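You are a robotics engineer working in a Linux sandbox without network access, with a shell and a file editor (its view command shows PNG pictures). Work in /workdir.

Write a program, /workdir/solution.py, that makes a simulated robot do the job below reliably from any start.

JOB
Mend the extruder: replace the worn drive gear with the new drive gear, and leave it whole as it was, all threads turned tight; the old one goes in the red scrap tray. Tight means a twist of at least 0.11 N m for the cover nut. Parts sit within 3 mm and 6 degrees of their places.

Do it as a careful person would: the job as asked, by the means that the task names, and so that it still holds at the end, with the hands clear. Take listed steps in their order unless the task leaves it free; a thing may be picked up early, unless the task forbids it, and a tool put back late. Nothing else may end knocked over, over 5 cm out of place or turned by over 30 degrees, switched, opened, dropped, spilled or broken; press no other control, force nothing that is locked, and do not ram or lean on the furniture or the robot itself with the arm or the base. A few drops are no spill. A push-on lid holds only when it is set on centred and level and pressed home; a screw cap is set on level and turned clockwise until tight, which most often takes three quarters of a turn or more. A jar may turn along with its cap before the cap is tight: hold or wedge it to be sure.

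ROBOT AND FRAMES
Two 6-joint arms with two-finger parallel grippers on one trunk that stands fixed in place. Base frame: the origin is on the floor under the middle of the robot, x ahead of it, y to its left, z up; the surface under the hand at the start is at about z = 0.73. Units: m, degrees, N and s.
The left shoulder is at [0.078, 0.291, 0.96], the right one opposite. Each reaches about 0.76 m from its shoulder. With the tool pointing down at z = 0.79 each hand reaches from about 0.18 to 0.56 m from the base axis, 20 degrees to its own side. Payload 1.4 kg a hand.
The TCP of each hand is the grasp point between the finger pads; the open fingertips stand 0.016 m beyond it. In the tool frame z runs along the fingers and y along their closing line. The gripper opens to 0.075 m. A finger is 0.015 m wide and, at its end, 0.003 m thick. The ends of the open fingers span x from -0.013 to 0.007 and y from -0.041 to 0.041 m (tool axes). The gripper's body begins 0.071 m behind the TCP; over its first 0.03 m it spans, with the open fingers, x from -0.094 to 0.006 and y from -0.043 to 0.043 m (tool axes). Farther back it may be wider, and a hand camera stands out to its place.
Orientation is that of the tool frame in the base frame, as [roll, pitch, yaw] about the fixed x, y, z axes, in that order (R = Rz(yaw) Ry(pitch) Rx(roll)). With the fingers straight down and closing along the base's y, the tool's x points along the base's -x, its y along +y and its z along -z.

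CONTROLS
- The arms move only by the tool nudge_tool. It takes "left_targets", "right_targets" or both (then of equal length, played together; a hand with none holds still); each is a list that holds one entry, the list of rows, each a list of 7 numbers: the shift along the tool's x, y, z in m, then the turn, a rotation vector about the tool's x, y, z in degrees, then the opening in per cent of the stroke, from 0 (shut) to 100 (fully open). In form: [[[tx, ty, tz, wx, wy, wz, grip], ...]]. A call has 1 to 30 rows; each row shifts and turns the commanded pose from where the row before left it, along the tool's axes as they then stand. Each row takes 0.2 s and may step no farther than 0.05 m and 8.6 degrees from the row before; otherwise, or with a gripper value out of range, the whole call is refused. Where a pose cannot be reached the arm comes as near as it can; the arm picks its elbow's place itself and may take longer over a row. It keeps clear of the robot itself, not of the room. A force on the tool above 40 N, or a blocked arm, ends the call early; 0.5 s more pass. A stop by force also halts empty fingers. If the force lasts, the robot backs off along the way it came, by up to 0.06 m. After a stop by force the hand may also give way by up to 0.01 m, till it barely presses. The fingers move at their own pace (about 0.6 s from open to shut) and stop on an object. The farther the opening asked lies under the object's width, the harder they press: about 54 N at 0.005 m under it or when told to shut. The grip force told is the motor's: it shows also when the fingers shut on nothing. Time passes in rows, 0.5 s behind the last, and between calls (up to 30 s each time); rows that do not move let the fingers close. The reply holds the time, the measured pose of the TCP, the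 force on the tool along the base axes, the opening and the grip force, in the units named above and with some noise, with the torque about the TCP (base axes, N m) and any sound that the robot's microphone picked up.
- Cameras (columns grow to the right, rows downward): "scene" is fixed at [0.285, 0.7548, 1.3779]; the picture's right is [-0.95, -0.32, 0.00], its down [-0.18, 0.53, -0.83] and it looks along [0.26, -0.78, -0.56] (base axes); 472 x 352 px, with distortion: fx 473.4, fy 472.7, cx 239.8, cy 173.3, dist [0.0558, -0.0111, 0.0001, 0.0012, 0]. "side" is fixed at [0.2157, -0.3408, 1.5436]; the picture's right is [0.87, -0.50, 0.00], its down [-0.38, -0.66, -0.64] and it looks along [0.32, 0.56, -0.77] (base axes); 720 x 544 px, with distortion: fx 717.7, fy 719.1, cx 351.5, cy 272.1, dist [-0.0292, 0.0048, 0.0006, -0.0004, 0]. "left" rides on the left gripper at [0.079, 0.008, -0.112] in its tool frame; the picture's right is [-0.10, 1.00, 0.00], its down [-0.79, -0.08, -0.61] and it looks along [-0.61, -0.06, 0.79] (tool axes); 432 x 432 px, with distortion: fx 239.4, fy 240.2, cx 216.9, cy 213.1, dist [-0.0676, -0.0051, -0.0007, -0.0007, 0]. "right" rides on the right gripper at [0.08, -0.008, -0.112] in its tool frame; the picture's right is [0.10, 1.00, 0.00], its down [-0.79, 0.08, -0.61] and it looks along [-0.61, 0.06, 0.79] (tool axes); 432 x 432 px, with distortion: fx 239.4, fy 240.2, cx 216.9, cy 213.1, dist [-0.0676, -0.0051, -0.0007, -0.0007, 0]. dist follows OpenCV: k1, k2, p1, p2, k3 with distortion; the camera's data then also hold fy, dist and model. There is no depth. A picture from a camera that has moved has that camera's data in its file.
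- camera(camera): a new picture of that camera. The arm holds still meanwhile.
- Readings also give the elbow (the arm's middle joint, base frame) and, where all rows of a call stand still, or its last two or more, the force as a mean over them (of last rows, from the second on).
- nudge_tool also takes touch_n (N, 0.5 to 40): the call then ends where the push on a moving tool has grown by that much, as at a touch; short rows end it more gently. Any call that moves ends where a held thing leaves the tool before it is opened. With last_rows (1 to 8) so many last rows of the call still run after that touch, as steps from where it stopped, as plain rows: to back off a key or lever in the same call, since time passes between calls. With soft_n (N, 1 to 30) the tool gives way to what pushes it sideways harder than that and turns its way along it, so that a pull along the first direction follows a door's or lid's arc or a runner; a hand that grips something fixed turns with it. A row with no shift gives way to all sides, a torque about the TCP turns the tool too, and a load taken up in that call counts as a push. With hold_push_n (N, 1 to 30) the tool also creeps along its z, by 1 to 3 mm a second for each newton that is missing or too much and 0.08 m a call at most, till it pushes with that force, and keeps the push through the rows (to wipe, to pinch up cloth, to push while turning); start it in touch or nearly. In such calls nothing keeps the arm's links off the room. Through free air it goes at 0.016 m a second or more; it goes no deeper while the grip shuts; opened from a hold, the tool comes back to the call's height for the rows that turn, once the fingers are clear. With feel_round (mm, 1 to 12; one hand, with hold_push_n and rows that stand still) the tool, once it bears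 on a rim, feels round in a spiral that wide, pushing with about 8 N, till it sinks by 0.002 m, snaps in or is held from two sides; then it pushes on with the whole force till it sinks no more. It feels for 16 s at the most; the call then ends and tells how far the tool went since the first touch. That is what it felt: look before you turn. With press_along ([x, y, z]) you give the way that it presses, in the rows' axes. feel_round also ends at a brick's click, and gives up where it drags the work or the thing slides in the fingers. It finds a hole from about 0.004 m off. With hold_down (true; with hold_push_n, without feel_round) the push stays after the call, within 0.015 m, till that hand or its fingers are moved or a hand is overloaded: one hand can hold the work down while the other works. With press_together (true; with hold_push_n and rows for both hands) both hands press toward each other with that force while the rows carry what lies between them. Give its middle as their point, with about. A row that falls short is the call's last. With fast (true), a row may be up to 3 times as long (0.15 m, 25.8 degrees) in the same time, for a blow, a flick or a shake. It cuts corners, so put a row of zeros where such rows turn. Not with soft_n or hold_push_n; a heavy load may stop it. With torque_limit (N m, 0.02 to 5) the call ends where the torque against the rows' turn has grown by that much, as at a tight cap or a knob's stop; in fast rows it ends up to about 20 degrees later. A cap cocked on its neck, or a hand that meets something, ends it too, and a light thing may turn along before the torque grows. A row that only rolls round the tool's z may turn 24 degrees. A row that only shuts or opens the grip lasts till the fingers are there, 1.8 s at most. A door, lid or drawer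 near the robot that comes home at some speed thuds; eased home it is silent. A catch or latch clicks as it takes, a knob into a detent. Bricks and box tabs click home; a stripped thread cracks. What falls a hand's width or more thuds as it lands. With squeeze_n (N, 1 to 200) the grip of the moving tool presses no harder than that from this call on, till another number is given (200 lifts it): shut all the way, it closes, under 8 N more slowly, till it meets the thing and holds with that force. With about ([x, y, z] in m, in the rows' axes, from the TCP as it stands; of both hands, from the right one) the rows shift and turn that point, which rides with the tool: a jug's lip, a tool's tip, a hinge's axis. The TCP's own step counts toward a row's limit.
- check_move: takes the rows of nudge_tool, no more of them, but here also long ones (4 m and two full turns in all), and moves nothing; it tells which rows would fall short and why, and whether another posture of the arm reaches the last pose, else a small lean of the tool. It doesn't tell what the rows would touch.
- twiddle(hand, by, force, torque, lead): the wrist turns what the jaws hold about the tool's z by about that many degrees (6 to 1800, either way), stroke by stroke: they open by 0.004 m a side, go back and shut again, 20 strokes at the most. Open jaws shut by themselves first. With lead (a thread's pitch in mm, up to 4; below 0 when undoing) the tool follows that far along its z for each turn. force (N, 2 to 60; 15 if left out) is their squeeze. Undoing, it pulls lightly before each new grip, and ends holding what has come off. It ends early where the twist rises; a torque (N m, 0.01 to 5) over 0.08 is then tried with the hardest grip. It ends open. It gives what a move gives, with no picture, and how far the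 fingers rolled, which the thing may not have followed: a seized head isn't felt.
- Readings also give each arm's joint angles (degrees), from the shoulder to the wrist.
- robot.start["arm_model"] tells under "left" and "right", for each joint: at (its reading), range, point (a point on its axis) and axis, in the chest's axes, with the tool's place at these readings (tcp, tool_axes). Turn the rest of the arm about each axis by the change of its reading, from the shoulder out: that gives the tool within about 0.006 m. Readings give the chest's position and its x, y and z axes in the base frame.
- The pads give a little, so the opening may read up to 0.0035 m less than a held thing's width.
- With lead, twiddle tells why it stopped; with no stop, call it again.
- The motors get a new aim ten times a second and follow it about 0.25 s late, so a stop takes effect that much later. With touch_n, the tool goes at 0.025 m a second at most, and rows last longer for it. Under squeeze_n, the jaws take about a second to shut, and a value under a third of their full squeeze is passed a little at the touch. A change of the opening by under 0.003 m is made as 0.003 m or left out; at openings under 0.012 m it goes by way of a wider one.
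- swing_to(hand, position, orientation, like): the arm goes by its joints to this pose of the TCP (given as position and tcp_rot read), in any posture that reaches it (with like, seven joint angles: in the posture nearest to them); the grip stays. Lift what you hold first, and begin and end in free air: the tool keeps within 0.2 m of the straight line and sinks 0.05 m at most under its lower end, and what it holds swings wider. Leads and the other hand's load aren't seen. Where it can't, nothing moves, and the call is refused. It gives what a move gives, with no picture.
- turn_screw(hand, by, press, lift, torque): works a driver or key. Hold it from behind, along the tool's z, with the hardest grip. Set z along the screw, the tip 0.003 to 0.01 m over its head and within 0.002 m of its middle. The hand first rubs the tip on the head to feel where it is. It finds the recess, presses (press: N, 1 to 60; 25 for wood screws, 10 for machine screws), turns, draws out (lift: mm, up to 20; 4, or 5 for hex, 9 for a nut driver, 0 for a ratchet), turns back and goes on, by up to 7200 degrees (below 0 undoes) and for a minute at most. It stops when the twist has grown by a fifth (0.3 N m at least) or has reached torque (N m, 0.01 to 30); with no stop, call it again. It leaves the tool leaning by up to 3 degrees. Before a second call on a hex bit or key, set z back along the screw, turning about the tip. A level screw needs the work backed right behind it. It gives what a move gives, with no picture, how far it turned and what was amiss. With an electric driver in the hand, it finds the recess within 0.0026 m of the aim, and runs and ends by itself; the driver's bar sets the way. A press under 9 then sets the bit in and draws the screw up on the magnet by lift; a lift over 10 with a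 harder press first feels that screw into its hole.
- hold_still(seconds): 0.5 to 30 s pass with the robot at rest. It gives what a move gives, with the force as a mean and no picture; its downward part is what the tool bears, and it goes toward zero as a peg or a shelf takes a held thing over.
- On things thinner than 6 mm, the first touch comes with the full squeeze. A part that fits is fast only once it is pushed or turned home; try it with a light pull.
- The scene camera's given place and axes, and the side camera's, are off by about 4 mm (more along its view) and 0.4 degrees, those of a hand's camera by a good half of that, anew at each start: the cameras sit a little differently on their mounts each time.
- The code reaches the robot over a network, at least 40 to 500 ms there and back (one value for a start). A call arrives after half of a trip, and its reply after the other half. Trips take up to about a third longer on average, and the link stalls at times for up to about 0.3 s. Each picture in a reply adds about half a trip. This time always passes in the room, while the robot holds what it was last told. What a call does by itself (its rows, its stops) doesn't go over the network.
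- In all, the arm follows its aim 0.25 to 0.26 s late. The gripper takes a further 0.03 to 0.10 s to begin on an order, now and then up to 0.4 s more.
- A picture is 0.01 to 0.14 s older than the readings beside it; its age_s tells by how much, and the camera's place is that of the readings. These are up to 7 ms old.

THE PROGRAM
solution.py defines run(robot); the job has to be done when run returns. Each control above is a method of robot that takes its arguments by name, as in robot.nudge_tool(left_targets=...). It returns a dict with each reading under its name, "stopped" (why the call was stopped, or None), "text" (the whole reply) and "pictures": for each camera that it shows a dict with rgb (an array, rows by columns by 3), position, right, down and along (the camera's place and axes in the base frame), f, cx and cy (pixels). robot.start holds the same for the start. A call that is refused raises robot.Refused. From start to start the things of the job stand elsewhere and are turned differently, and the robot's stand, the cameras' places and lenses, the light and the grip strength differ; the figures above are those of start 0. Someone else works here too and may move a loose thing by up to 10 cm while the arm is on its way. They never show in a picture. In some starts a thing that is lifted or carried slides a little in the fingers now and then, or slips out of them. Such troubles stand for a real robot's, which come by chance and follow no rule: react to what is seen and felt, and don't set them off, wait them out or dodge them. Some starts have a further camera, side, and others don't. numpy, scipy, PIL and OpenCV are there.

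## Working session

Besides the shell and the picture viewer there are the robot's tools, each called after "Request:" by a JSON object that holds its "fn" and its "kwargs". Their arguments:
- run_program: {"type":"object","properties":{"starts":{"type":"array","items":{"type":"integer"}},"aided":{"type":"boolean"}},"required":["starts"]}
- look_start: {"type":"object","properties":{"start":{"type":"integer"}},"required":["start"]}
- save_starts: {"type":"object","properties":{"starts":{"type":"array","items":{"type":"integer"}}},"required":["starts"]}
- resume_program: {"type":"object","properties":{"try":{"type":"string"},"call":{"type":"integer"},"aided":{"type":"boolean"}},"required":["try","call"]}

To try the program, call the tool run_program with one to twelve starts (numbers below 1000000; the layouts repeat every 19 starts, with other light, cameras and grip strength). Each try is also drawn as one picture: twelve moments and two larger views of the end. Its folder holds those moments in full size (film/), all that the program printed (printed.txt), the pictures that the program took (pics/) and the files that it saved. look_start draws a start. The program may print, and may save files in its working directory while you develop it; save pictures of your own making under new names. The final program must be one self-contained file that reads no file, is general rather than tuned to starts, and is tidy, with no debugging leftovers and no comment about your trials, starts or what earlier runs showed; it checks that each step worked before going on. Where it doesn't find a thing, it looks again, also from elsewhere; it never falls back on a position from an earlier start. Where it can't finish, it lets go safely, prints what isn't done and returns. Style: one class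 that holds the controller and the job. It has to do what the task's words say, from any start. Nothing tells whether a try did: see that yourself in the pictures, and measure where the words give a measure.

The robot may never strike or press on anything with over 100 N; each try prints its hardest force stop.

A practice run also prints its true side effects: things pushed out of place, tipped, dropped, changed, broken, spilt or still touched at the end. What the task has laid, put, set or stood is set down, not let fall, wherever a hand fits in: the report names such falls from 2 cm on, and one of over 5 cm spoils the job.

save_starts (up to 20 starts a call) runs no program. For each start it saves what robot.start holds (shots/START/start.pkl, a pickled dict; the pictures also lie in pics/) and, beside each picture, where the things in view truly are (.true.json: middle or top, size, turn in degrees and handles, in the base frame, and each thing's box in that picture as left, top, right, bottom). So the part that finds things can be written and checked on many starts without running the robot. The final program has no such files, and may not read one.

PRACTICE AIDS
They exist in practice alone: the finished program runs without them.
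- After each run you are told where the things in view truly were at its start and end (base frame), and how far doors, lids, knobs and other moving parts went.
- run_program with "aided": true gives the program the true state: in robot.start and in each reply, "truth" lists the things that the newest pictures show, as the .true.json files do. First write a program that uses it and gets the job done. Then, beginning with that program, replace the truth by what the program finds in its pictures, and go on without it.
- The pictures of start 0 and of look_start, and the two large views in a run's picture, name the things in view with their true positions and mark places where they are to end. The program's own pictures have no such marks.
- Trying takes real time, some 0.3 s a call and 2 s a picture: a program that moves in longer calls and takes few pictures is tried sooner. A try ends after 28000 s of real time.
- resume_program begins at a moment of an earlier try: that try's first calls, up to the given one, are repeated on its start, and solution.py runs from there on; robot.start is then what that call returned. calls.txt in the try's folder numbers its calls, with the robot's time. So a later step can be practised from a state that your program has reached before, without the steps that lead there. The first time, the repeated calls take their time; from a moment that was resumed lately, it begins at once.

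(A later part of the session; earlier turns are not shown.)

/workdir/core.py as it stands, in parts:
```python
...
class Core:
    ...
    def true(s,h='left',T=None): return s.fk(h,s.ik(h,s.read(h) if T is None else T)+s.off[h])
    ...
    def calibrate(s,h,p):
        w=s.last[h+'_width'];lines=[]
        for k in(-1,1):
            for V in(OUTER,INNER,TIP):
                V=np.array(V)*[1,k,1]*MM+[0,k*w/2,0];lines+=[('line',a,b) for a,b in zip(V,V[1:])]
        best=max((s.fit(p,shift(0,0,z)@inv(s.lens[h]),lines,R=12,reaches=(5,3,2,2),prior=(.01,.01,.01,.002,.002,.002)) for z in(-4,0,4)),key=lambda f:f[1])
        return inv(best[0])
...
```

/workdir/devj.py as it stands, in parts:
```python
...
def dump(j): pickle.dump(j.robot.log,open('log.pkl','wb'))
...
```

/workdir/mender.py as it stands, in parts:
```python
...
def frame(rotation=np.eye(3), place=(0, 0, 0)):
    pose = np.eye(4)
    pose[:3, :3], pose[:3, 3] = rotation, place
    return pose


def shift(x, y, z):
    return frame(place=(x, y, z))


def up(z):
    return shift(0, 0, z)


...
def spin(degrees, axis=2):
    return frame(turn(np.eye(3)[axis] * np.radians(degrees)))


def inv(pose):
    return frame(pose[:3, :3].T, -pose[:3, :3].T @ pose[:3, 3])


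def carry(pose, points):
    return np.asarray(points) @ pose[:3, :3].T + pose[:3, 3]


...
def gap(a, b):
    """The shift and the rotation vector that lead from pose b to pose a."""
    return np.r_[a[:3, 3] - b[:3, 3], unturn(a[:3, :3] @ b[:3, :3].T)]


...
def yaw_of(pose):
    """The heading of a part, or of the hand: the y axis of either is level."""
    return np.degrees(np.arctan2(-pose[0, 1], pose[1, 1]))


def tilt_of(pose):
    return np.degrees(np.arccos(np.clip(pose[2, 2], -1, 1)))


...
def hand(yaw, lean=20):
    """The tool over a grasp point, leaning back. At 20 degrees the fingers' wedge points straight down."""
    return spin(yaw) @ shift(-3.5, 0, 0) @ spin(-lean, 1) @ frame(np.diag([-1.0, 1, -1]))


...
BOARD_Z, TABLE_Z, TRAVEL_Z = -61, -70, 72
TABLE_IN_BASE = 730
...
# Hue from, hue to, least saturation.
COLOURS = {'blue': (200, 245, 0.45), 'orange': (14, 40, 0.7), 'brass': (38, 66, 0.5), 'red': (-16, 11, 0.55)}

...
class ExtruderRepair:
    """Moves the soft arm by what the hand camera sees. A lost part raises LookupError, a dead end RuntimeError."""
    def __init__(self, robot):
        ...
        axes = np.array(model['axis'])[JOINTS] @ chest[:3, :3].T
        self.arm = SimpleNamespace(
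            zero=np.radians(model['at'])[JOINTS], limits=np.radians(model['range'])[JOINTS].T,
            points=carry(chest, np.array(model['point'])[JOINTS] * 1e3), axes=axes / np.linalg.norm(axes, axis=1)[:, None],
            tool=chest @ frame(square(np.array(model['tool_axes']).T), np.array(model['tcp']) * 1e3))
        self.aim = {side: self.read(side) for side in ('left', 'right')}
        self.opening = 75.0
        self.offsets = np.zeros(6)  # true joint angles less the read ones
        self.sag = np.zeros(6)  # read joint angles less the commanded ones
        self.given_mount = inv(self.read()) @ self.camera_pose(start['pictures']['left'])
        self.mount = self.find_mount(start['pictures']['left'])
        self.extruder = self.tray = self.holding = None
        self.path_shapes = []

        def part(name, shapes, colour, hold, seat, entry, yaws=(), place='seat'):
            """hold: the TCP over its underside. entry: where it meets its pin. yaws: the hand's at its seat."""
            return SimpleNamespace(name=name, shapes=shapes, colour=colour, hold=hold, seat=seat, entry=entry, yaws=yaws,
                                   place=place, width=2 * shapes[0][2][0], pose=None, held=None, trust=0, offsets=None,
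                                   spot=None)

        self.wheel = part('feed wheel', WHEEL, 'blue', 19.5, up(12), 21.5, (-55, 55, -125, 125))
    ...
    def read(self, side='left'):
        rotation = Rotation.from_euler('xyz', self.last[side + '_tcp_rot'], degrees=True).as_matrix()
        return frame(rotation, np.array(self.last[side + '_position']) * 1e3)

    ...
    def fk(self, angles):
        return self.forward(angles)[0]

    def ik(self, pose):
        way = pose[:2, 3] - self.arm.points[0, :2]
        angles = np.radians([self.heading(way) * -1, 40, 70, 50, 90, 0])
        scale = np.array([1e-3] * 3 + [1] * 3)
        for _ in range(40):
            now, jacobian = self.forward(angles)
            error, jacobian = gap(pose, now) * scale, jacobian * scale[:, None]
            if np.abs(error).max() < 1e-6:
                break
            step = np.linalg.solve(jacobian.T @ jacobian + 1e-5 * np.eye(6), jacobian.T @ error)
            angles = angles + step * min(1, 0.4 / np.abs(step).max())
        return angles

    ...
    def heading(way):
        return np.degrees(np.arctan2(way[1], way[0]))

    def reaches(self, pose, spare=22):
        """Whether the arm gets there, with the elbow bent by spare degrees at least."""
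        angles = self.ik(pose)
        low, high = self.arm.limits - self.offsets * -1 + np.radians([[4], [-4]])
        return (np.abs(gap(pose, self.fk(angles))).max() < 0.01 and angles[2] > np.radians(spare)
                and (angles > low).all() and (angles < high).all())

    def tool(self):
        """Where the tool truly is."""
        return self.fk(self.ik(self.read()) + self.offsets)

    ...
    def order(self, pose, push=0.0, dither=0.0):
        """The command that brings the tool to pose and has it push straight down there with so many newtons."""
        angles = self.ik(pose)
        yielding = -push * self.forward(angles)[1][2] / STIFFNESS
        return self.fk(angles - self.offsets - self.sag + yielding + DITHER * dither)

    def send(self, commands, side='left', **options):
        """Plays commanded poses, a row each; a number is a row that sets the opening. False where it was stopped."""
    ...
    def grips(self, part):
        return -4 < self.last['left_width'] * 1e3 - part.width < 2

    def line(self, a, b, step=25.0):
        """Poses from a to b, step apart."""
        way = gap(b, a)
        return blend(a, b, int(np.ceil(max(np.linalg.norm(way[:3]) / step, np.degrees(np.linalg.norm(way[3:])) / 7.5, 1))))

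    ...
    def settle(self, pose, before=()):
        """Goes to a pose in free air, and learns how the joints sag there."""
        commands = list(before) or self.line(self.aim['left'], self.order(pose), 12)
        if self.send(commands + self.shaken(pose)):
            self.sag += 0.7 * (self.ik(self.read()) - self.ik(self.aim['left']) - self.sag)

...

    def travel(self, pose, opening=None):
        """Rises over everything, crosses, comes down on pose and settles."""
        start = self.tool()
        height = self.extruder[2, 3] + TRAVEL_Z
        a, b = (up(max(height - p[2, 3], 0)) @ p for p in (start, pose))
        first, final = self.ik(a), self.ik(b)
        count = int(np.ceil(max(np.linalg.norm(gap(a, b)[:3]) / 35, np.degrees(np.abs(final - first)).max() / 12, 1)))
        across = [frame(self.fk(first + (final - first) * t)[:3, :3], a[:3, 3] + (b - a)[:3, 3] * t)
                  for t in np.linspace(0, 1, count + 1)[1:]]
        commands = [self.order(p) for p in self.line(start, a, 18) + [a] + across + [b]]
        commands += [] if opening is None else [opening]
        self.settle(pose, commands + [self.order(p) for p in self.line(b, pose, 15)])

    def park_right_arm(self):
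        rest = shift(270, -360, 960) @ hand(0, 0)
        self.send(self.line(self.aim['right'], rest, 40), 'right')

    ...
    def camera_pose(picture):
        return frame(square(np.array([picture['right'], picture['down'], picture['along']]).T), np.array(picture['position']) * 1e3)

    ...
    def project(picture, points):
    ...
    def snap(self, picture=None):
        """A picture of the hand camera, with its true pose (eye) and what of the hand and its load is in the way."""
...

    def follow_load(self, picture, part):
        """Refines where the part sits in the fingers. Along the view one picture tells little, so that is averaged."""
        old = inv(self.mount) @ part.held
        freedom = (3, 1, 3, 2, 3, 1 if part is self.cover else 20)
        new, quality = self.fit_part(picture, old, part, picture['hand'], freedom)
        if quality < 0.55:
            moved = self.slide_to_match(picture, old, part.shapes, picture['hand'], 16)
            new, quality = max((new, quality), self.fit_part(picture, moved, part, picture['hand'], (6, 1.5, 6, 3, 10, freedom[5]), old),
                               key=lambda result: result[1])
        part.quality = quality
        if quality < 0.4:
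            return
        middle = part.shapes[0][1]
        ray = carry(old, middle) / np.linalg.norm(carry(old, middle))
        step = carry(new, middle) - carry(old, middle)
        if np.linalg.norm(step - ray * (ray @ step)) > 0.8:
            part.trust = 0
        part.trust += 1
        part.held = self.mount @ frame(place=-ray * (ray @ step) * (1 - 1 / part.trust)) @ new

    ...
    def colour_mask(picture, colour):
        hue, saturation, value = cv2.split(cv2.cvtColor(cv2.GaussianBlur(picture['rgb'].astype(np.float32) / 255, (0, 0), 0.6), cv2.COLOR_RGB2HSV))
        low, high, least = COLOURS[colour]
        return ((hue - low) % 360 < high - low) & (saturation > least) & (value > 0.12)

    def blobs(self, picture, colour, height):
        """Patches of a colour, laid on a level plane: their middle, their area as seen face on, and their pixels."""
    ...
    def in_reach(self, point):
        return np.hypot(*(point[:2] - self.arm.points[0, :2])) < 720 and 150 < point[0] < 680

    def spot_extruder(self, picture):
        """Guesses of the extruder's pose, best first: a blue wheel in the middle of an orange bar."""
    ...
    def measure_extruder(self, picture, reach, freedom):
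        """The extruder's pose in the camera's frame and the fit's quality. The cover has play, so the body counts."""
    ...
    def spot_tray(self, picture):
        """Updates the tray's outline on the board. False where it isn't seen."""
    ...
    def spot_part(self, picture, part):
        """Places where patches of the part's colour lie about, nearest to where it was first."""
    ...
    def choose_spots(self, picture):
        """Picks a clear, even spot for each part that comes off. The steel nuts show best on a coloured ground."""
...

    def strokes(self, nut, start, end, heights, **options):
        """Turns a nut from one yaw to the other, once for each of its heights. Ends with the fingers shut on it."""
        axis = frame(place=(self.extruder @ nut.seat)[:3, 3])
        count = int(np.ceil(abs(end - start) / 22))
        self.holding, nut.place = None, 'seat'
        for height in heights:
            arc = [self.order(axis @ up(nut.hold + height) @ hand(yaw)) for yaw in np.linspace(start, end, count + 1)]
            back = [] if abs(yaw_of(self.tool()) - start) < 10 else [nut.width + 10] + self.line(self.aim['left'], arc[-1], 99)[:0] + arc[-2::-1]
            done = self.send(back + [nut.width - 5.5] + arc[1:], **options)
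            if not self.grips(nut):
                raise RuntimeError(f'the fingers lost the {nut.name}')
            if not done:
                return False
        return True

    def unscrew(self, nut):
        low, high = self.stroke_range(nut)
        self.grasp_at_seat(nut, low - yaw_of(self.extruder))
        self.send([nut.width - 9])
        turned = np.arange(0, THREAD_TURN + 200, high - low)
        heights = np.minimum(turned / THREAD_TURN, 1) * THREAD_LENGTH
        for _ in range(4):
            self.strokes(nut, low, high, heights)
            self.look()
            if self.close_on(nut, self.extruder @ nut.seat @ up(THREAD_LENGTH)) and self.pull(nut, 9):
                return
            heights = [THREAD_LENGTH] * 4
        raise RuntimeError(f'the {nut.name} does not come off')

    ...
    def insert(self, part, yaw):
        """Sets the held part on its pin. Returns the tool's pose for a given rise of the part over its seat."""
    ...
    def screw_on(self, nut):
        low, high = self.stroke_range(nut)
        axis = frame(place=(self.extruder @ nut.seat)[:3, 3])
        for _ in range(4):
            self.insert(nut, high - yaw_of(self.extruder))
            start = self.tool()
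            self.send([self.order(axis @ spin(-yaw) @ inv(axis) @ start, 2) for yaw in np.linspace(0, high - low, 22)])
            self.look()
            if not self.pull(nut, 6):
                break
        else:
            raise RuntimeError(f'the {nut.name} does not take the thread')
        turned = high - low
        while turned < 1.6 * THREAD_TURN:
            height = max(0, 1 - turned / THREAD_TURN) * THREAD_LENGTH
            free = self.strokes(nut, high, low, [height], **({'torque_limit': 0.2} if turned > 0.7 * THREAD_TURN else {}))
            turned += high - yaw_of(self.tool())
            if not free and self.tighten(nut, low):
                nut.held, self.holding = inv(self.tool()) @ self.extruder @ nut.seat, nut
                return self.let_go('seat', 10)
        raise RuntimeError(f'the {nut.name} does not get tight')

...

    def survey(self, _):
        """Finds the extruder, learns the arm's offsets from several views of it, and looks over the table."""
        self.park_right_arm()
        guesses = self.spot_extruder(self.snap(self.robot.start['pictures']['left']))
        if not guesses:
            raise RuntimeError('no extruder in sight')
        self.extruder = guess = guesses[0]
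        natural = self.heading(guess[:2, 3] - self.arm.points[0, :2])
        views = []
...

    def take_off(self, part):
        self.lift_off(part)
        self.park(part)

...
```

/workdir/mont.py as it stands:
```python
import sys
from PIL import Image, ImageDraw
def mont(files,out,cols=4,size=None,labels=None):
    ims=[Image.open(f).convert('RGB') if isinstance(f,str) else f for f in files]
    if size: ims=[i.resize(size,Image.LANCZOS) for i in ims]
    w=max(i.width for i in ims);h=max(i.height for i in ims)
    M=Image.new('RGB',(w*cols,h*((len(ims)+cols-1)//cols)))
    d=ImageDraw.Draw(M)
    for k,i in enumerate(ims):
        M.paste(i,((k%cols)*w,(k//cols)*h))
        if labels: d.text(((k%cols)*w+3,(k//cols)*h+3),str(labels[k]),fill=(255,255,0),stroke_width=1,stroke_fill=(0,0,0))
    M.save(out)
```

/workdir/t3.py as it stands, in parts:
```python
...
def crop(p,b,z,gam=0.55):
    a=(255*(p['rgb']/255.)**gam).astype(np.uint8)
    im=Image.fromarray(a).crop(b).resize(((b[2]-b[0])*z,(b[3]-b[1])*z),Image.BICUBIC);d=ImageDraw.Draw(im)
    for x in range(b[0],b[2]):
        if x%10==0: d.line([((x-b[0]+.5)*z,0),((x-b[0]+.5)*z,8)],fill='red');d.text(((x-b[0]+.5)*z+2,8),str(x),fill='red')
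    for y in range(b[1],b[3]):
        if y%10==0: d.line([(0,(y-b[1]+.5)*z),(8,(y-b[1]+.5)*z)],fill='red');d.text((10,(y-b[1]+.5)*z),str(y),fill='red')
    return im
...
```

View /tmp/a.png

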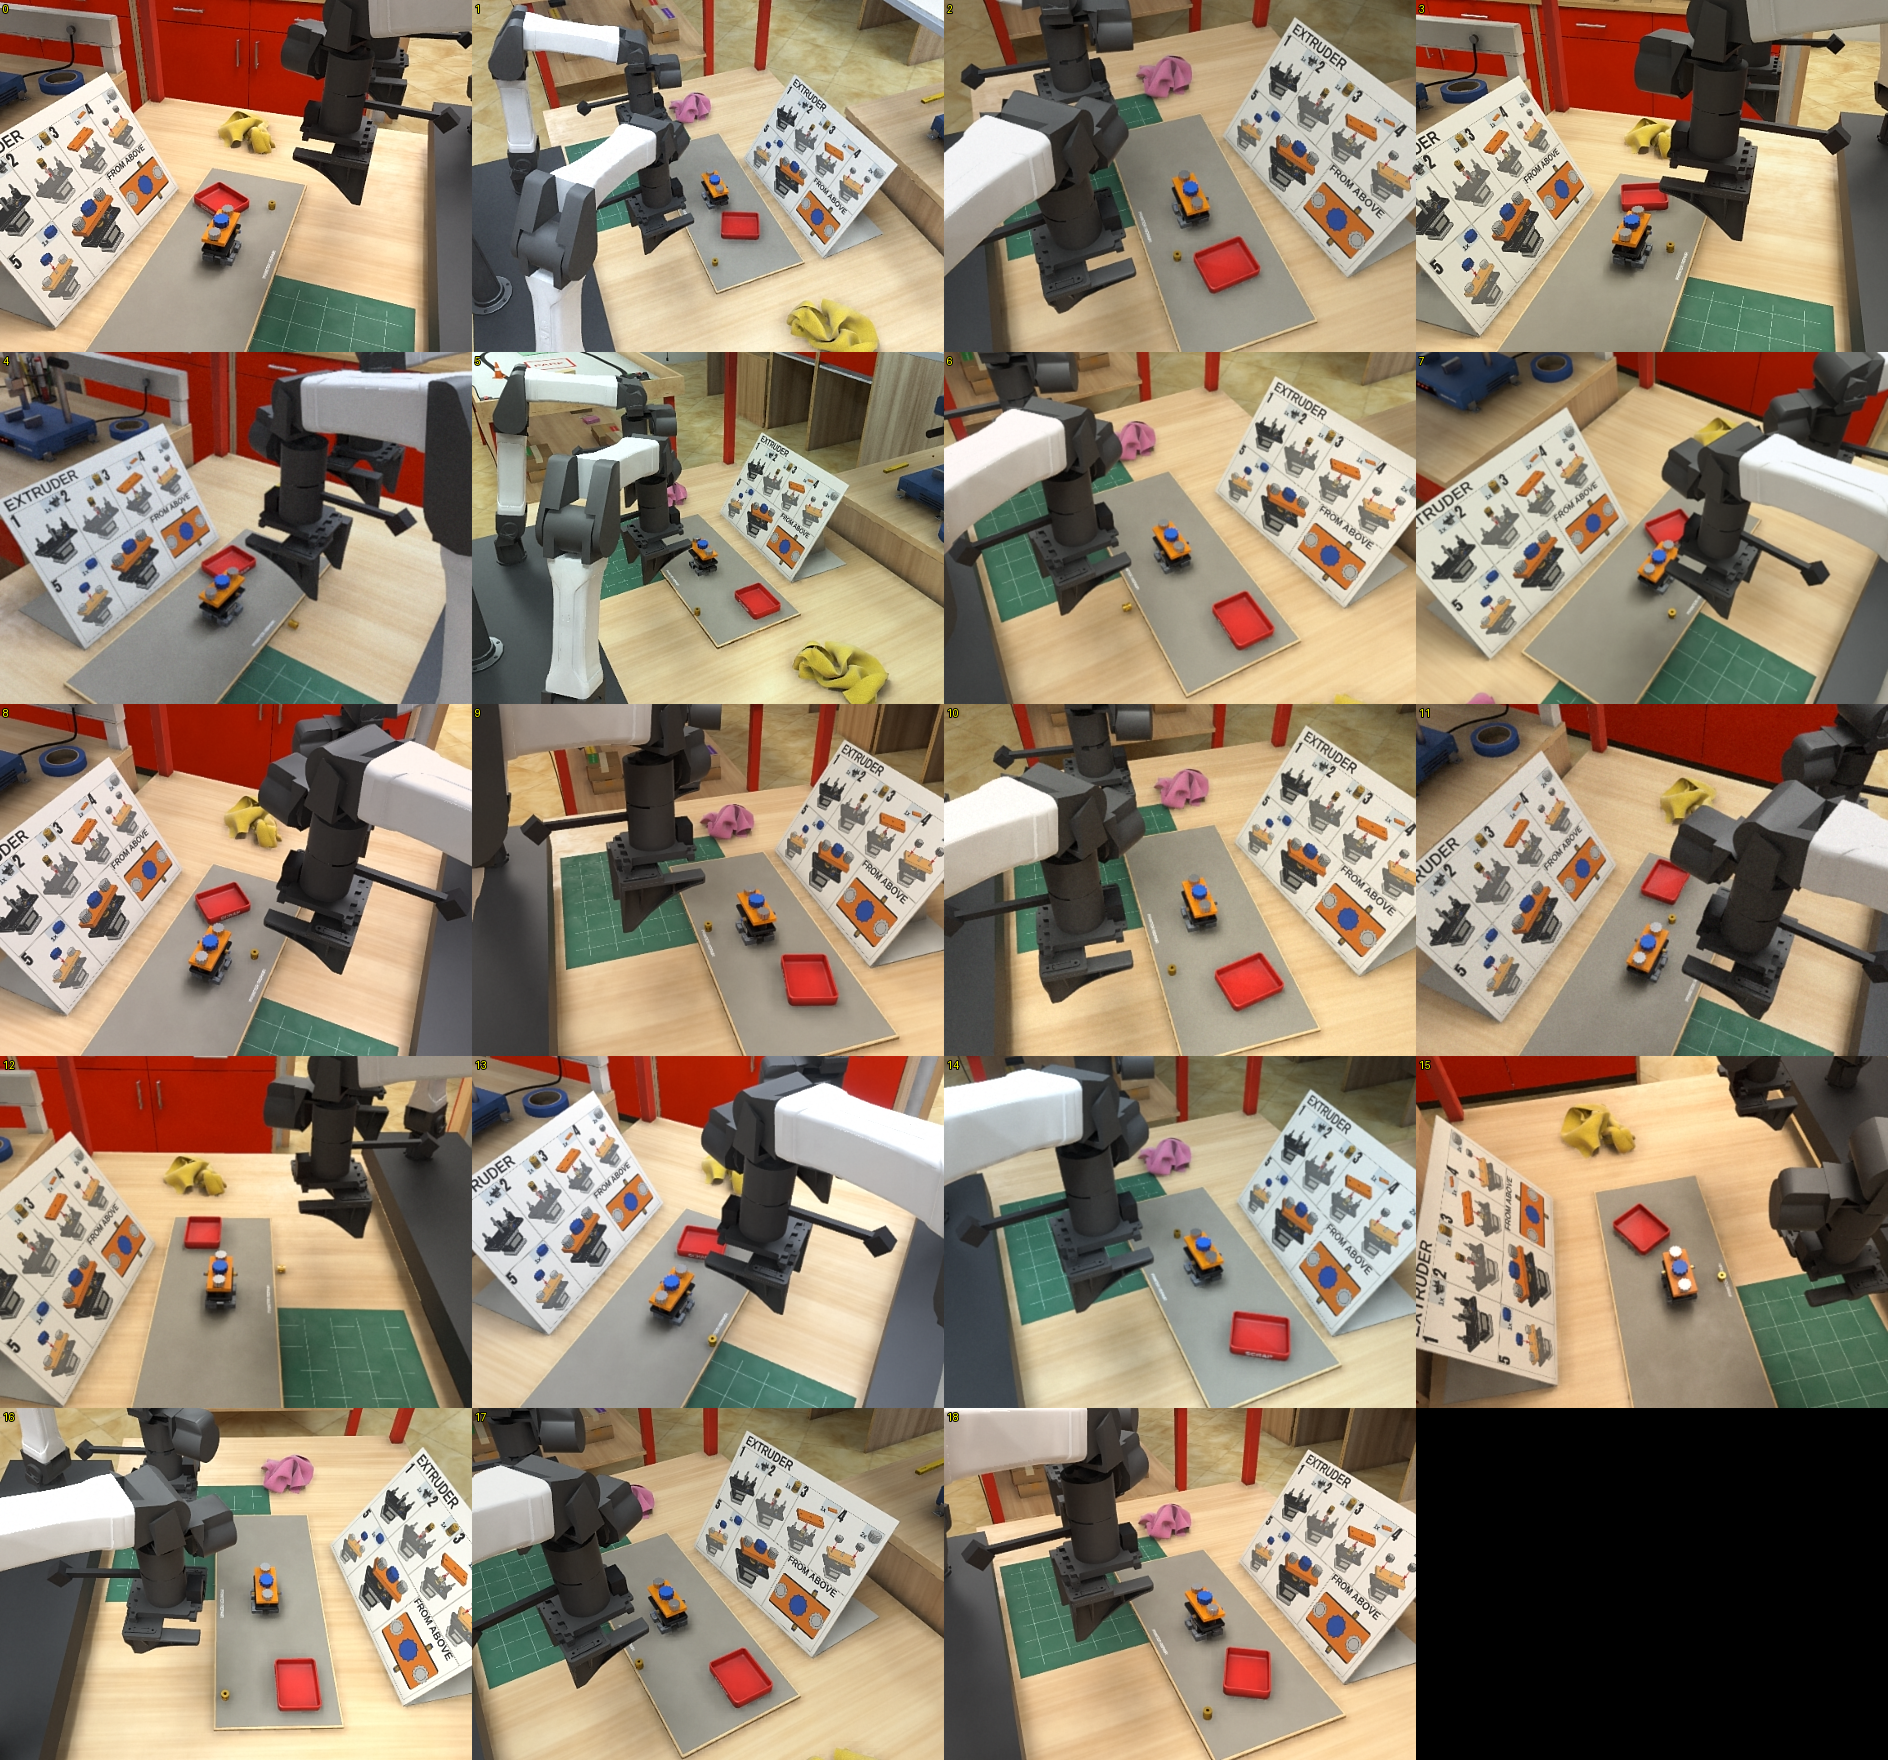

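```bash
cd /workdir; cat > u1.py <<'E'
import pickle,json,numpy as np,cv2,glob
from types import SimpleNamespace
from mender import *
np.set_printoptions(precision=2,suppress=True,linewidth=200)
X=ExtruderRepair
for k in range(19):
    st=pickle.load(open(f'shots/{k}/start.pkl','rb'))
    allt={}
    for c in st['pictures']:
        for t in json.load(open(f'shots/{k}/pics/000_{c}.true.json'))['things']: allt[t['name']]=t
    s=f'{k:2d} '
    for c,p in st['pictures'].items():
        if c not in('scene','side'): continue
        eye=X.camera_pose(p);hsv=cv2.cvtColor(cv2.GaussianBlur(p['rgb'].astype(np.float32)/255,(0,0),.6),cv2.COLOR_RGB2HSV)
        s+=c+': '
        for name,col,dz in(('feed wheel','blue',0),('extruder cover','orange',4),('scrap tray','red',-7),('new drive gear','brass',0)):
            P=np.array(allt[name]['centre'])*1e3+[0,0,dz]
            u=X.project(p,carry(inv(eye),P)).round().astype(int)
            r=14 if col in('orange','red') else 7
            w=hsv[max(u[1]-r,0):u[1]+r,max(u[0]-r,0):u[0]+r].reshape(-1,3)
            lo,hi={'blue':(180,270),'orange':(5,50),'red':(-25,15),'brass':(25,75)}[col]
            w=w[((w[:,0]-lo)%360<hi-lo)&(w[:,2]>.2)]
            if len(w)<3: s+=f'{col} -- ';continue
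            w=w[w[:,1]>.8*np.percentile(w[:,1],97)]
            h=(w[:,0]-lo)%360+lo
            s+='%s %3.0f-%3.0f s%.2f v%.2f | '%(col[:2],*np.percentile(h,[10,90]),np.median(w[:,1]),np.median(w[:,2]))
    print(s)
E
python3 u1.py
```

```text
 0 scene: bl 219-225 s0.71 v0.90 | or  25- 32 s0.81 v0.90 | re   2-  3 s0.78 v0.81 | br  38- 41 s0.73 v0.47 | side: bl 220-221 s0.80 v0.71 | or  28- 32 s0.90 v0.67 | re   2-  3 s0.80 v0.72 | br  38- 42 s0.74 v0.49 | 
 1 scene: bl 219-224 s0.75 v0.88 | or  29- 35 s0.79 v0.82 | re   1-  2 s0.76 v0.76 | br  40- 45 s0.66 v0.44 | side: bl 220-229 s0.73 v0.82 | or  29- 33 s0.85 v0.83 | re   1-  3 s0.75 v0.85 | br  42- 43 s0.61 v0.36 | 
 2 scene: bl 219-224 s0.77 v0.79 | or  30- 34 s0.85 v0.81 | re   2-  3 s0.79 v0.80 | br  39- 42 s0.74 v0.45 | side: bl 219-220 s0.75 v0.89 | or  28- 32 s0.83 v0.83 | re   2-  3 s0.75 v0.92 | br  37- 43 s0.74 v0.61 | 
 3 scene: bl 218-224 s0.71 v0.82 | or  28- 33 s0.84 v0.83 | re   3-  5 s0.77 v0.81 | br  39- 41 s0.83 v0.37 | side: bl 218-221 s0.74 v0.83 | or  30- 33 s0.91 v0.89 | re   4-  4 s0.77 v0.95 | br  36- 42 s0.80 v0.47 | 
 4 scene: bl 220-225 s0.77 v0.83 | or  28- 33 s0.85 v0.69 | re   0-  2 s0.74 v0.64 | br  36- 42 s0.73 v0.51 | side: bl 219-225 s0.75 v0.88 | or  28- 34 s0.84 v0.84 | re   2-  3 s0.78 v0.90 | br  39- 45 s0.71 v0.68 | 
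 5 scene: bl 218-225 s0.72 v0.73 | or  31- 34 s0.82 v0.69 | re   3-  4 s0.77 v0.76 | br  39- 44 s0.77 v0.43 | side: bl 219-221 s0.78 v0.87 | or  33- 36 s0.83 v0.68 | re   1-  3 s0.69 v0.79 | br  43- 50 s0.82 v0.43 | 
 6 scene: bl 218-223 s0.73 v0.83 | or  29- 33 s0.84 v0.85 | re   3-  3 s0.77 v0.88 | br  37- 43 s0.73 v0.63 | side: bl 217-219 s0.78 v0.99 | or  33- 37 s0.80 v0.78 | re   0-  2 s0.64 v0.88 | brass -- 
 7 scene: bl 219-223 s0.72 v0.83 | or  29- 33 s0.81 v0.81 | re   3-  4 s0.71 v0.83 | br  40- 44 s0.76 v0.54 | side: bl 218-222 s0.76 v0.88 | or  30- 34 s0.91 v0.87 | re   3-  4 s0.80 v0.93 | br  38- 43 s0.83 v0.41 | 
 8 scene: bl 220-226 s0.73 v0.86 | or  26- 30 s0.81 v0.83 | re   1-  2 s0.73 v0.87 | br  35- 40 s0.78 v0.42 | side: bl 220-221 s0.76 v0.97 | or  28- 31 s0.77 v0.84 | re  -0-  1 s0.70 v0.94 | br  41- 46 s0.75 v0.58 | 
 9 scene: bl 219-226 s0.72 v0.78 | or  27- 32 s0.86 v0.82 | re   3-  3 s0.80 v0.86 | br  37- 40 s0.81 v0.42 | side: bl 221-226 s0.67 v0.91 | or  28- 32 s0.76 v0.87 | re   1-  2 s0.64 v0.89 | br  38- 43 s0.81 v0.40 | 
10 scene: bl 217-221 s0.75 v0.87 | or  30- 33 s0.84 v0.91 | re   3-  4 s0.79 v0.94 | br  39- 42 s0.75 v0.51 | side: bl 219-224 s0.70 v0.93 | or  30- 33 s0.75 v0.92 | re   2-  3 s0.71 v0.91 | br  41- 47 s0.74 v0.43 | 
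11 scene: bl 220-224 s0.70 v0.81 | or  27- 31 s0.77 v0.81 | re   2-  3 s0.73 v0.83 | br  37- 42 s0.76 v0.51 | side: bl 220-226 s0.74 v0.80 | or  29- 34 s0.87 v0.79 | re   2-  3 s0.79 v0.84 | br  38- 41 s0.78 v0.43 | 
12 scene: bl 220-226 s0.64 v0.78 | or  28- 31 s0.73 v0.90 | re   3-  4 s0.77 v0.59 | br  35- 39 s0.70 v0.55 | side: bl 218-220 s0.76 v0.71 | or  29- 32 s0.82 v0.69 | re   2-  3 s0.67 v0.75 | br  40- 45 s0.68 v0.62 | 
13 scene: bl 219-225 s0.74 v0.91 | or  28- 32 s0.79 v0.79 | re  -0-  1 s0.71 v0.86 | br  41- 46 s0.79 v0.36 | side: bl 219-227 s0.72 v0.90 | or  29- 34 s0.83 v0.88 | re   1-  2 s0.75 v0.96 | br  38- 42 s0.76 v0.47 | 
14 scene: bl 219-221 s0.80 v0.95 | or  31- 36 s0.84 v0.83 | re   0-  2 s0.73 v0.88 | br  43- 45 s0.73 v0.38 | side: bl 219-223 s0.73 v0.91 | or  29- 33 s0.78 v0.82 | re  -1-  1 s0.64 v0.71 | br  40- 45 s0.75 v0.35 | 
15 scene: bl 222-225 s0.52 v0.79 | or  24- 27 s0.69 v0.86 | re   3-  4 s0.72 v0.88 | br  35- 48 s0.71 v0.41 | side: bl 218-220 s0.75 v0.80 | or  27- 31 s0.89 v0.83 | re   3-  4 s0.82 v0.90 | br  27- 31 s0.28 v0.21 | 
16 scene: bl 219-222 s0.74 v0.93 | or  30- 34 s0.79 v0.89 | re   2-  2 s0.70 v0.97 | br  38- 44 s0.75 v0.56 | side: bl 221-223 s0.57 v0.92 | or  25- 30 s0.63 v0.84 | re   1-  2 s0.61 v0.92 | br  37- 47 s0.78 v0.40 | 
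17 scene: bl 219-224 s0.76 v0.79 | or  30- 34 s0.85 v0.78 | re   2-  2 s0.77 v0.85 | br  37- 42 s0.76 v0.40 | side: bl 220-222 s0.76 v0.92 | or  27- 32 s0.85 v0.78 | re   1-  2 s0.69 v0.93 | br  35- 41 s0.82 v0.52 | 
18 scene: bl 219-225 s0.71 v0.84 | or  28- 32 s0.86 v0.88 | re   3-  3 s0.79 v0.92 | br  37- 42 s0.77 v0.48 | side: bl 219-225 s0.79 v0.96 | or  32- 36 s0.84 v0.81 | re   0-  2 s0.69 v0.84 | br  43- 46 s0.78 v0.42 | 
```

```bash
cd /workdir; python3 - <<'E'
import re
s=open('mender.py').read()
def rep(a,b,n=1):
    global s
    assert s.count(a)>=1,a
    s=s.replace(a,b)
rep("COLOURS = {'blue': (200, 245, 0.45), 'orange': (14, 40, 0.7), 'brass': (38, 66, 0.5), 'red': (-16, 11, 0.55)}",
    "COLOURS = {'blue': (200, 245, 0.4), 'orange': (14, 42, 0.56), 'brass': (33, 62, 0.56), 'red': (-14, 11, 0.5)}")
rep("np.radians([self.heading(way) * -1, 40","np.radians([-self.heading(way), 40")
rep("self.arm.limits - self.offsets * -1 + np","self.arm.limits + self.offsets + np")
rep("        self.sag = np.zeros(6)","        self.usual_offsets = np.zeros(6)  # the same, averaged over postures\n        self.sag = np.zeros(6)")
rep("spot=None)","spot=None, quality=0)")
rep("""        return np.hypot(*(point[:2] - self.arm.points[0, :2])) < 720 and 150 < point[0] < 680""",
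    """        return np.hypot(*(point[:2] - self.arm.points[0, :2])) < 720 and 150 < point[0] < 650""")
rep("""    def follow_load(self""",'''    def snap_fixed(self, name, picture=None):
        picture = picture or self.robot.camera(camera=name)['pictures'][name]
        picture.update(eye=self.camera_pose(picture), hand=[], load=[])
        return picture

    def overviews(self, point):
        """Pictures of the table round a point: from the hand, at one place after another, then from the fixed cameras."""
        for aside in ((0, 0), (-60, -130), (-60, 130), (-150, 0)):
            way = point[:2] + aside - self.arm.points[0, :2]
            for back in range(0, 241, 40):
                lean = np.degrees(np.arctan2(back + 85, 270)) - 16
                pose = shift(*(point[:2] + aside), TABLE_IN_BASE + 170) @ spin(self.heading(way)) @ shift(-back, 0, 0) @ hand(0, lean)
                if self.reaches(pose, 30):
                    self.travel(pose, None if self.holding else 75, False)
                    yield self.snap()
                    break
        for name in self.fixed_cameras:
            yield self.snap_fixed(name)

    def follow_load(self''')
rep("        self.extruder = self.tray = self.holding = None\n","        self.fixed_cameras = [name for name in ('scene', 'side') if name in start['pictures']]\n        self.extruder = self.tray = self.holding = None\n")
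rep('''    def travel(self, pose, opening=None):
        """Rises over everything, crosses, comes down on pose and settles."""
        start = self.tool()
        height = self.extruder[2, 3] + TRAVEL_Z
''','''    def travel(self, pose, opening=None, exactly=True):
        """Rises over everything, crosses, and comes down on pose."""
        start = self.tool()
        height = (TABLE_IN_BASE - TABLE_Z if self.extruder is None else self.extruder[2, 3]) + TRAVEL_Z
''')
rep('''        self.settle(pose, commands + [self.order(p) for p in self.line(b, pose, 15)])
''','''        commands += [self.order(p) for p in self.line(b, pose, 15)]
        self.settle(pose, commands) if exactly else self.send(commands)
''')
a=s.index("    def strokes(self");b=s.index("    def unscrew(self")
s=s[:a]+'''    def stroke(self, nut, start, end, height, **options):
        """Goes back to one yaw with open fingers and turns a nut to the other. Ends with the fingers shut on it."""
        axis = frame(place=(self.extruder @ nut.seat)[:3, 3]) @ up(nut.hold + height)

        def arc(a, b):
            return [self.order(axis @ hand(yaw)) for yaw in np.linspace(a, b, int(np.ceil(abs(b - a) / 22)) + 1)[1:]]

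        self.holding, nut.place, now = None, 'seat', yaw_of(self.tool())
        back = [nut.width + 10] + arc(now, start) if abs(now - start) > 10 else []
        done = self.send(back + [nut.width - 5.5] + arc(start, end), **options)
        if not self.grips(nut):
            raise RuntimeError(f'the fingers lost the {nut.name}')
        return done

'''+s[b:]
rep('''            self.strokes(nut, low, high, heights)
''','''            for height in heights:
                self.stroke(nut, low, high, height)
''')
rep("self.strokes(nut, high, low, [height], ","self.stroke(nut, high, low, height, ")
a=s.index("    def survey(self");b=s.index("    def take_off(self")
s=s[:a]+'''    def calibrate(self, guess):
        """Learns the extruder's pose and the arm's offsets from several views. False where the guess was wrong."""
        self.extruder, views = guess, []
        natural = self.heading(guess[:2, 3] - self.arm.points[0, :2])

        def misses(x):
            extruder = frame(place=x[6:9]) @ guess @ spin(np.degrees(x[9]))
            errors = [gap(self.fk(joints + x[:6]), extruder @ tool) / [1, 1, 1, 0.01, 0.01, 0.01] for joints, tool in views]
            return np.r_[np.ravel(errors), x / np.r_[[0.04] * 6, 20, 20, 4, 0.1]]

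        for back, height, yaw, lean in ((30, 110, 0, 10), (0, 70, 0, 20), (0, 65, -55, 20), (0, 65, 55, 20), (0, 65, 0, 34)):
            self.travel(frame(place=self.extruder[:3, 3]) @ spin(natural) @ shift(-back, 0, height) @ hand(yaw, lean), 75)
            picture = self.snap()
            if not views:
                self.extruder = guess = (self.spot_extruder(picture) or [guess])[0]
            pose, quality = self.measure_extruder(picture, 24, (15, 15, 15, 3, 3, 5))
            if quality > 0.5:
                views.append((picture['joints'], inv(pose) @ inv(self.mount)))
                x = least_squares(misses, np.zeros(10), x_scale=[0.01] * 6 + [1, 1, 1, 0.01]).x
                self.offsets, self.extruder = x[:6], frame(place=x[6:9]) @ guess @ spin(np.degrees(x[9]))
            elif not views and not back:
                return False
        self.usual_offsets = self.offsets.copy()
        return len(views) > 2

    def survey(self, _):
        """Finds the extruder and the tray, and picks spots for the parts."""
        self.park_right_arm()
        first = [self.snap_fixed(name, self.robot.start['pictures'][name]) for name in self.fixed_cameras]
        pictures = chain(first, self.overviews(self.read()[:3, 3] + (150, 0, 0)))
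        if not any(self.calibrate(guess) for picture in pictures for guess in self.spot_extruder(picture)[:1]):
            raise RuntimeError('the extruder is not to be found')
        if not any(self.spot_tray(picture) for picture in chain(first, self.overviews(self.extruder[:3, 3]))):
            raise RuntimeError('the scrap tray is not to be found')
        self.gear.pose = next((place for picture in first for place in self.spot_part(picture, self.gear)), None)
        self.choose_spots(next(self.overviews(self.extruder[:3, 3] + (-130, 70, 0))))

'''+s[b:]
rep("from types import","from itertools import chain\nfrom types import")
open('mender.py','w').write(s)
E
cat > harness.py <<'E'
"development harness: tracing, logging, checkpoints"
import pickle,os,sys,time,traceback
import numpy as np
import mender
from mender import *
np.set_printoptions(precision=1,suppress=True,linewidth=220)
class Tap:
    def __init__(s,robot): s.r=robot;s.n=0;s.start=robot.start;s.Refused=robot.Refused;s.f=open('log.pkl','wb');s.truth={};s.pending=None
    def flush(s):
        if s.pending:
            n,k,kw,r=s.pending
            r=dict(r);r['pictures']={c:{a:b for a,b in p.items() if a!='edges'} for c,p in r.get('pictures',{}).items()}
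            pickle.dump((n,k,kw,r),s.f);s.f.flush();s.pending=None
    def __getattr__(s,k):
        f=getattr(s.r,k)
        def g(**kw):
            s.flush();r=f(**kw);s.n+=1;s.pending=(s.n,k,kw,r)
            if k=='camera': s.truth=r.get('truth') or []
            odd=[l for l in r['text'].split('\n') if l and not l.startswith(('left_','right_','chest','clock','left joints','right joints','truth'))]
            if k!='camera' and (odd or r['stopped']): print('      !',s.n,r['stopped'],' | '.join(odd)[:300])
            return r
        return g
def short(j,x):
    if isinstance(x,SimpleNamespace): return getattr(x,'name','tray')
    if isinstance(x,dict): return 'pic'
    if isinstance(x,np.ndarray) and x.shape==(4,4):
        T=x if j.extruder is None or x[2,3]<400 else inv(j.extruder)@x
        return '<%.1f %.1f %.1f y%.0f t%.0f>'%(*T[:3,3],yaw_of(T),min(tilt_of(T),180-tilt_of(T)))
    if isinstance(x,(tuple,list)): return '('+','.join(short(j,y) for y in x[:6])+')'
    if isinstance(x,(float,np.floating)): return '%.2f'%x
    if callable(x): return 'fn'
    return str(x)
DEPTH=[0]
def state(j):
    r=j.last;s=short(j,j.tool())+' w%.1f g%.0f'%(r['left_width']*1e3,r['left_gripper_force'])+' F'+str(np.array(r['left_ft_force']))+' Mz%.2f'%r['left_moment'][2]
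    if j.holding:
        p=j.holding;s+=' part'+short(j,j.tool()@p.held)+' held'+str(p.held[:3,3])+' q%.2f'%p.quality
    return s
NAMES={'feed wheel':'feed wheel','cover':'extruder cover','worn gear':'worn drive gear','new gear':'new drive gear'}
def true_of(j,part):
    T=j.robot.truth;body=[t for t in T if t['name']=='extruder body']
    c=[t for t in T if t['name']==NAMES.get(part.name,'cover nut') and 'centre' in t]
    if not c: return ''
    me=(j.tool()@part.held if part.place=='hand' else part.pose if part.pose is not None else np.eye(4))[:3,3]
    t=min(c,key=lambda t:np.linalg.norm(np.array(t['centre'])*1e3-me))
    return ' TRUE %s y%.0f t%.0f'%(np.array(t['centre'])*1e3,t['yaw'],t['tilt'])+(' body %s t%.0f'%(np.array(body[0]['centre'])*1e3,body[0]['tilt']) if body else '')
def trace(cls,name,enter=False,extra=None):
    f=getattr(cls,name)
    def g(j,*a,**k):
        head=lambda:'%4d %4.0f '%(j.robot.n,j.last['clock'])+' '*DEPTH[0]+name+'('+','.join(short(j,x) for x in a)+')'
        if enter: print(head())
        DEPTH[0]+=1
        try: r=f(j,*a,**k)
        finally: DEPTH[0]-=1
        if not enter or r is not None and not callable(r): print(head(),'->',short(j,r) if r is not None else '',extra(j,a,r) if extra else '')
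        return r
    setattr(cls,name,g)
def mark(j,name):
    st={k:v for k,v in j.__dict__.items() if k!='robot'};st['_n']=j.robot.n;pickle.dump(st,open(f'ck_{j.robot.n}.pkl','wb'));print('MARK',name,'call',j.robot.n)
def checkpoint(cls,name):
    f=getattr(cls,name)
    def g(j,part,*a):
        mark(j,name+' '+short(j,part));return f(j,part,*a)
    setattr(cls,name,g)
def note(j,a,r):
    p=a[0];p.setdefault('fits',[]).append(('extruder',r,j.path_shapes,[(q.name,q.place) for q in j.parts]));return ''
def note_load(j,a,r):
    a[0].setdefault('fits',[]).append(('load',inv(j.mount)@a[1].held,a[1].shapes,a[1].quality));return 'held'+str(a[1].held[:3,3])+' q%.2f'%a[1].quality
def note_loose(j,a,r):
    a[0].setdefault('fits',[]).append(('loose',inv(a[0]['eye'])@a[1].pose,a[1].shapes,a[1].quality));return str(a[1].pose[:3,3])+short(j,a[1].pose)+' q%.2f'%a[1].quality+true_of(j,a[1])
def instrument(X):
    S=lambda j,a,r:state(j)
    for n in('survey','take_off','scrap','put_on','calibrate','park','fetch','unscrew','lift_off','insert','screw_on','tighten','pull','set_down','let_go','grasp_at_seat','find','inspect','stand_up','recover','check','press_home'):
        if hasattr(X,n): trace(X,n,True)
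    for n in('travel','settle','glide','stroke','close_on'): trace(X,n,extra=S)
    trace(X,'look',extra=lambda j,a,r:state(j)+' off'+str(np.degrees(j.offsets))+(true_of(j,j.holding) if j.holding else ''))
    trace(X,'measure_extruder',extra=note);trace(X,'follow_load',extra=note_load);trace(X,'measure_loose',extra=note_loose)
    trace(X,'spot_tray',extra=lambda j,a,r:(str(j.tray.pose[:3,3])+str(j.tray.shape[2]*2)) if j.tray else '')
    for n in('spot_extruder','spot_part','stroke_range'): trace(X,n)
    trace(X,'choose_spots',extra=lambda j,a,r:str([p.spot for p in j.parts])+' E'+str(j.extruder[:3,3])+' off'+str(np.degrees(j.offsets)))
    for n in('take_off','scrap','put_on'): checkpoint(X,n)
def go(robot,resume=None,main=None):
    X=ExtruderRepair;instrument(X);t=Tap(robot)
    if resume is None: j=X(t);print('mount',gap(j.mount,j.given_mount)*[1,1,1,57.3,57.3,57.3])
    else:
        j=X.__new__(X);st=pickle.load(open('/workdir/runs/'+resume,'rb'));j.__dict__.update(st);j.robot=t;t.n=st['_n']
    try: (main or X.run)(j)
    except Exception: traceback.print_exc(file=sys.stdout)
    t.flush();print('cpu',time.process_time(),'clock',j.last['clock'])
E
cat > solution.py <<'E'
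import sys
sys.path.insert(0,'/workdir')
import harness
def run(robot):
    harness.go(robot)
E
cat > u2.py <<'E'
import pickle,json,numpy as np,cv2,glob
from types import SimpleNamespace
from mender import *
np.set_printoptions(precision=0,suppress=True,linewidth=200)
for k in range(19):
    st=pickle.load(open(f'shots/{k}/start.pkl','rb'))
    allt={}
    for c in st['pictures']:
        for t in json.load(open(f'shots/{k}/pics/000_{c}.true.json'))['things']: allt[t['name']]=np.array(t.get('centre',t.get('top')))*1e3
    j=ExtruderRepair(SimpleNamespace(start=st));s=f'{k:2d} '
    for c in j.fixed_cameras:
        p=j.snap_fixed(c,st['pictures'][c]);g=j.spot_extruder(p)
        s+=c+' E'+str([(*np.round(x[:2,3]-allt['feed wheel'][:2]).tolist(),round(yaw_of(x))) for x in g])
        j.extruder=shift(*allt['feed wheel'][:2],800);j.tray=None
        s+=' tray '+(str(j.tray.pose[:2,3]-allt['scrap tray'][:2])+str(j.tray.shape[2][:2]*2) if j.spot_tray(p) else 'no')
        s+=' gear '+str([np.round(x[:2,3]-allt['new drive gear'][:2]).tolist() for x in j.spot_part(p,j.gear)])+'  ||  '
    print(s)
E
python3 u2.py
```

```text
 0 scene E[(7.0, 3.0, 3)] tray [7. 6.][74. 94.] gear [[8.0, 4.0]]  ||  side E[(-1.0, -0.0, 0)] tray no gear [[0.0, -0.0], [-137.0, 854.0], [-227.0, 873.0], [-242.0, 884.0]]  ||  
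 1 scene E[] tray no gear [[-152.0, 882.0], [6.0, -5.0], [-183.0, 889.0], [-112.0, 860.0], [-100.0, 925.0]]  ||  side E[(9.0, -8.0, 3)] tray [  9. -10.][73. 96.] gear []  ||  
 2 scene E[(-4.0, 4.0, 0)] tray no gear [[-4.0, 5.0], [-207.0, 829.0], [-144.0, 830.0]]  ||  side E[(2.0, -1.0, 0)] tray [ 5. -0.][92. 76.] gear [[2.0, -3.0]]  ||  
 3 scene E[(0.0, -3.0, 3)] tray [ 1. -5.][101.  73.] gear [[-0.0, -4.0]]  ||  side E[(3.0, 4.0, 0)] tray no gear [[3.0, 5.0], [-180.0, 707.0], [-177.0, 757.0]]  ||  
 4 scene E[(-2.0, 8.0, 0)] tray [-2. 10.][92. 70.] gear [[-3.0, 15.0]]  ||  side E[] tray [2. 2.][95. 77.] gear [[-0.0, -5.0]]  ||  
 5 scene E[] tray [-12.  -9.][93. 74.] gear [[-10.0, -7.0], [-223.0, 935.0]]  ||  side E[(2.0, 0.0, 0)] tray [3. 1.][75. 93.] gear [[2.0, -1.0], [140.0, -229.0]]  ||  
 6 scene E[(3.0, 0.0, 0)] tray no gear [[177.0, 763.0], [1.0, -5.0]]  ||  side E[(1.0, 3.0, 0)] tray [2. 4.][75. 94.] gear []  ||  
 7 scene E[(6.0, -6.0, 3)] tray [ 8. -8.][97. 71.] gear [[7.0, -7.0]]  ||  side E[(-3.0, 0.0, 0)] tray [-2.  1.][96. 79.] gear [[-2.0, 2.0], [-218.0, 545.0], [-156.0, 546.0]]  ||  
 8 scene E[(3.0, -1.0, 0)] tray [2. 0.][96. 74.] gear [[3.0, -1.0]]  ||  side E[(-0.0, 1.0, 0)] tray [-0.  1.][95. 78.] gear [[0.0, 1.0]]  ||  
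 9 scene E[] tray no gear [[0.0, 6.0]]  ||  side E[(-0.0, 1.0, 0)] tray [-0.  3.][91. 77.] gear [[-0.0, -1.0]]  ||  
10 scene E[(-6.0, -6.0, 0)] tray no gear [[-165.0, 769.0], [-6.0, -3.0], [-137.0, 756.0], [77.0, 786.0], [64.0, 783.0]]  ||  side E[(2.0, 0.0, 3)] tray [2. 2.][99. 73.] gear [[2.0, -0.0]]  ||  
11 scene E[(3.0, -7.0, 0)] tray [ 4. -8.][78. 96.] gear [[4.0, -9.0]]  ||  side E[] tray [1. 3.][96. 76.] gear [[1.0, 5.0]]  ||  
12 scene E[(1.0, 4.0, 0)] tray [1. 7.][79. 88.] gear [[3.0, 19.0]]  ||  side E[(-1.0, 1.0, 3)] tray [-0.  1.][100.  78.] gear [[-0.0, 4.0], [-0.0, -5.0]]  ||  
13 scene E[(-5.0, -4.0, 3)] tray [-6. -3.][96. 72.] gear [[-5.0, -5.0]]  ||  side E[] tray [2. 6.][94. 75.] gear [[2.0, 10.0]]  ||  
14 scene E[(0.0, -12.0, -3)] tray [ -0. -11.][74. 98.] gear []  ||  side E[(4.0, -5.0, 12)] tray no gear [[2.0, -6.0]]  ||  
15 scene E[(-3.0, 0.0, 0)] tray [-2.  0.][79. 98.] gear [[-2.0, 5.0]]  ||  side E[(-2.0, -1.0, 0)] tray no gear [[49.0, 658.0], [-140.0, 619.0], [179.0, 666.0]]  ||  
16 scene E[(-8.0, -6.0, -3)] tray [-8. -7.][97. 79.] gear [[24.0, 877.0], [-9.0, -6.0], [61.0, 878.0]]  ||  side E[(-0.0, -1.0, 0)] tray [0. 0.][80. 95.] gear [[-0.0, -1.0]]  ||  
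17 scene E[(1.0, 7.0, 0)] tray [2. 7.][96. 77.] gear [[1.0, 8.0], [169.0, 747.0]]  ||  side E[(-2.0, -2.0, 3)] tray [-2. -4.][95. 76.] gear [[-2.0, -4.0]]  ||  
18 scene E[] tray no gear [[-1.0, 4.0]]  ||  side E[(1.0, -4.0, 3)] tray [ 1. -5.][95. 74.] gear [[2.0, -8.0]]  ||  
```

```bash
cd /workdir; cat > u3.py <<'E'
import pickle,json,numpy as np,cv2,glob
from types import SimpleNamespace
from mender import *
from mont import mont
from PIL import Image
np.set_printoptions(precision=0,suppress=True,linewidth=200)
ims=[]
for k,c in((1,'scene'),(5,'scene'),(9,'scene'),(18,'scene'),(4,'side'),(11,'side'),(13,'side'),(14,'side')):
    st=pickle.load(open(f'shots/{k}/start.pkl','rb'))
    j=ExtruderRepair(SimpleNamespace(start=st))
    p=j.snap_fixed(c,st['pictures'][c])
    t=[t for t in json.load(open(f'shots/{k}/pics/000_scene.true.json'))['things'] if t['name']=='feed wheel'][0]
    P=np.array(t['centre'])*1e3
    print(k,c,[(m-P,round(a)) for m,a,_ in j.blobs(p,'blue',819) if np.linalg.norm(m-P)<60])
    u=j.project(p,carry(inv(p['eye']),P)).astype(int);b=(u[0]-50,u[1]-50,u[0]+50,u[1]+50)
    ims+=[Image.fromarray(p['rgb']).crop(b),Image.fromarray(np.dstack([j.colour_mask(p,'orange'),0*p['rgb'][...,0],j.colour_mask(p,'blue')]).astype(np.uint8)*255).crop(b)]
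mont(ims,'/tmp/a.png',8,(230,230))
E
python3 u3.py
```

```text
1 scene [(array([ 7., -7.,  0.]), 511)]
5 scene [(array([-10., -11.,   0.]), 503)]
9 scene [(array([1., 5., 0.]), 511)]
18 scene [(array([0., 7., 0.]), 532)]
4 side [(array([2., 4., 0.]), 523)]
11 side [(array([1., 5., 0.]), 543)]
13 side [(array([3., 8., 0.]), 532)]
14 side [(array([ 4., -5.,  0.]), 432)]
```

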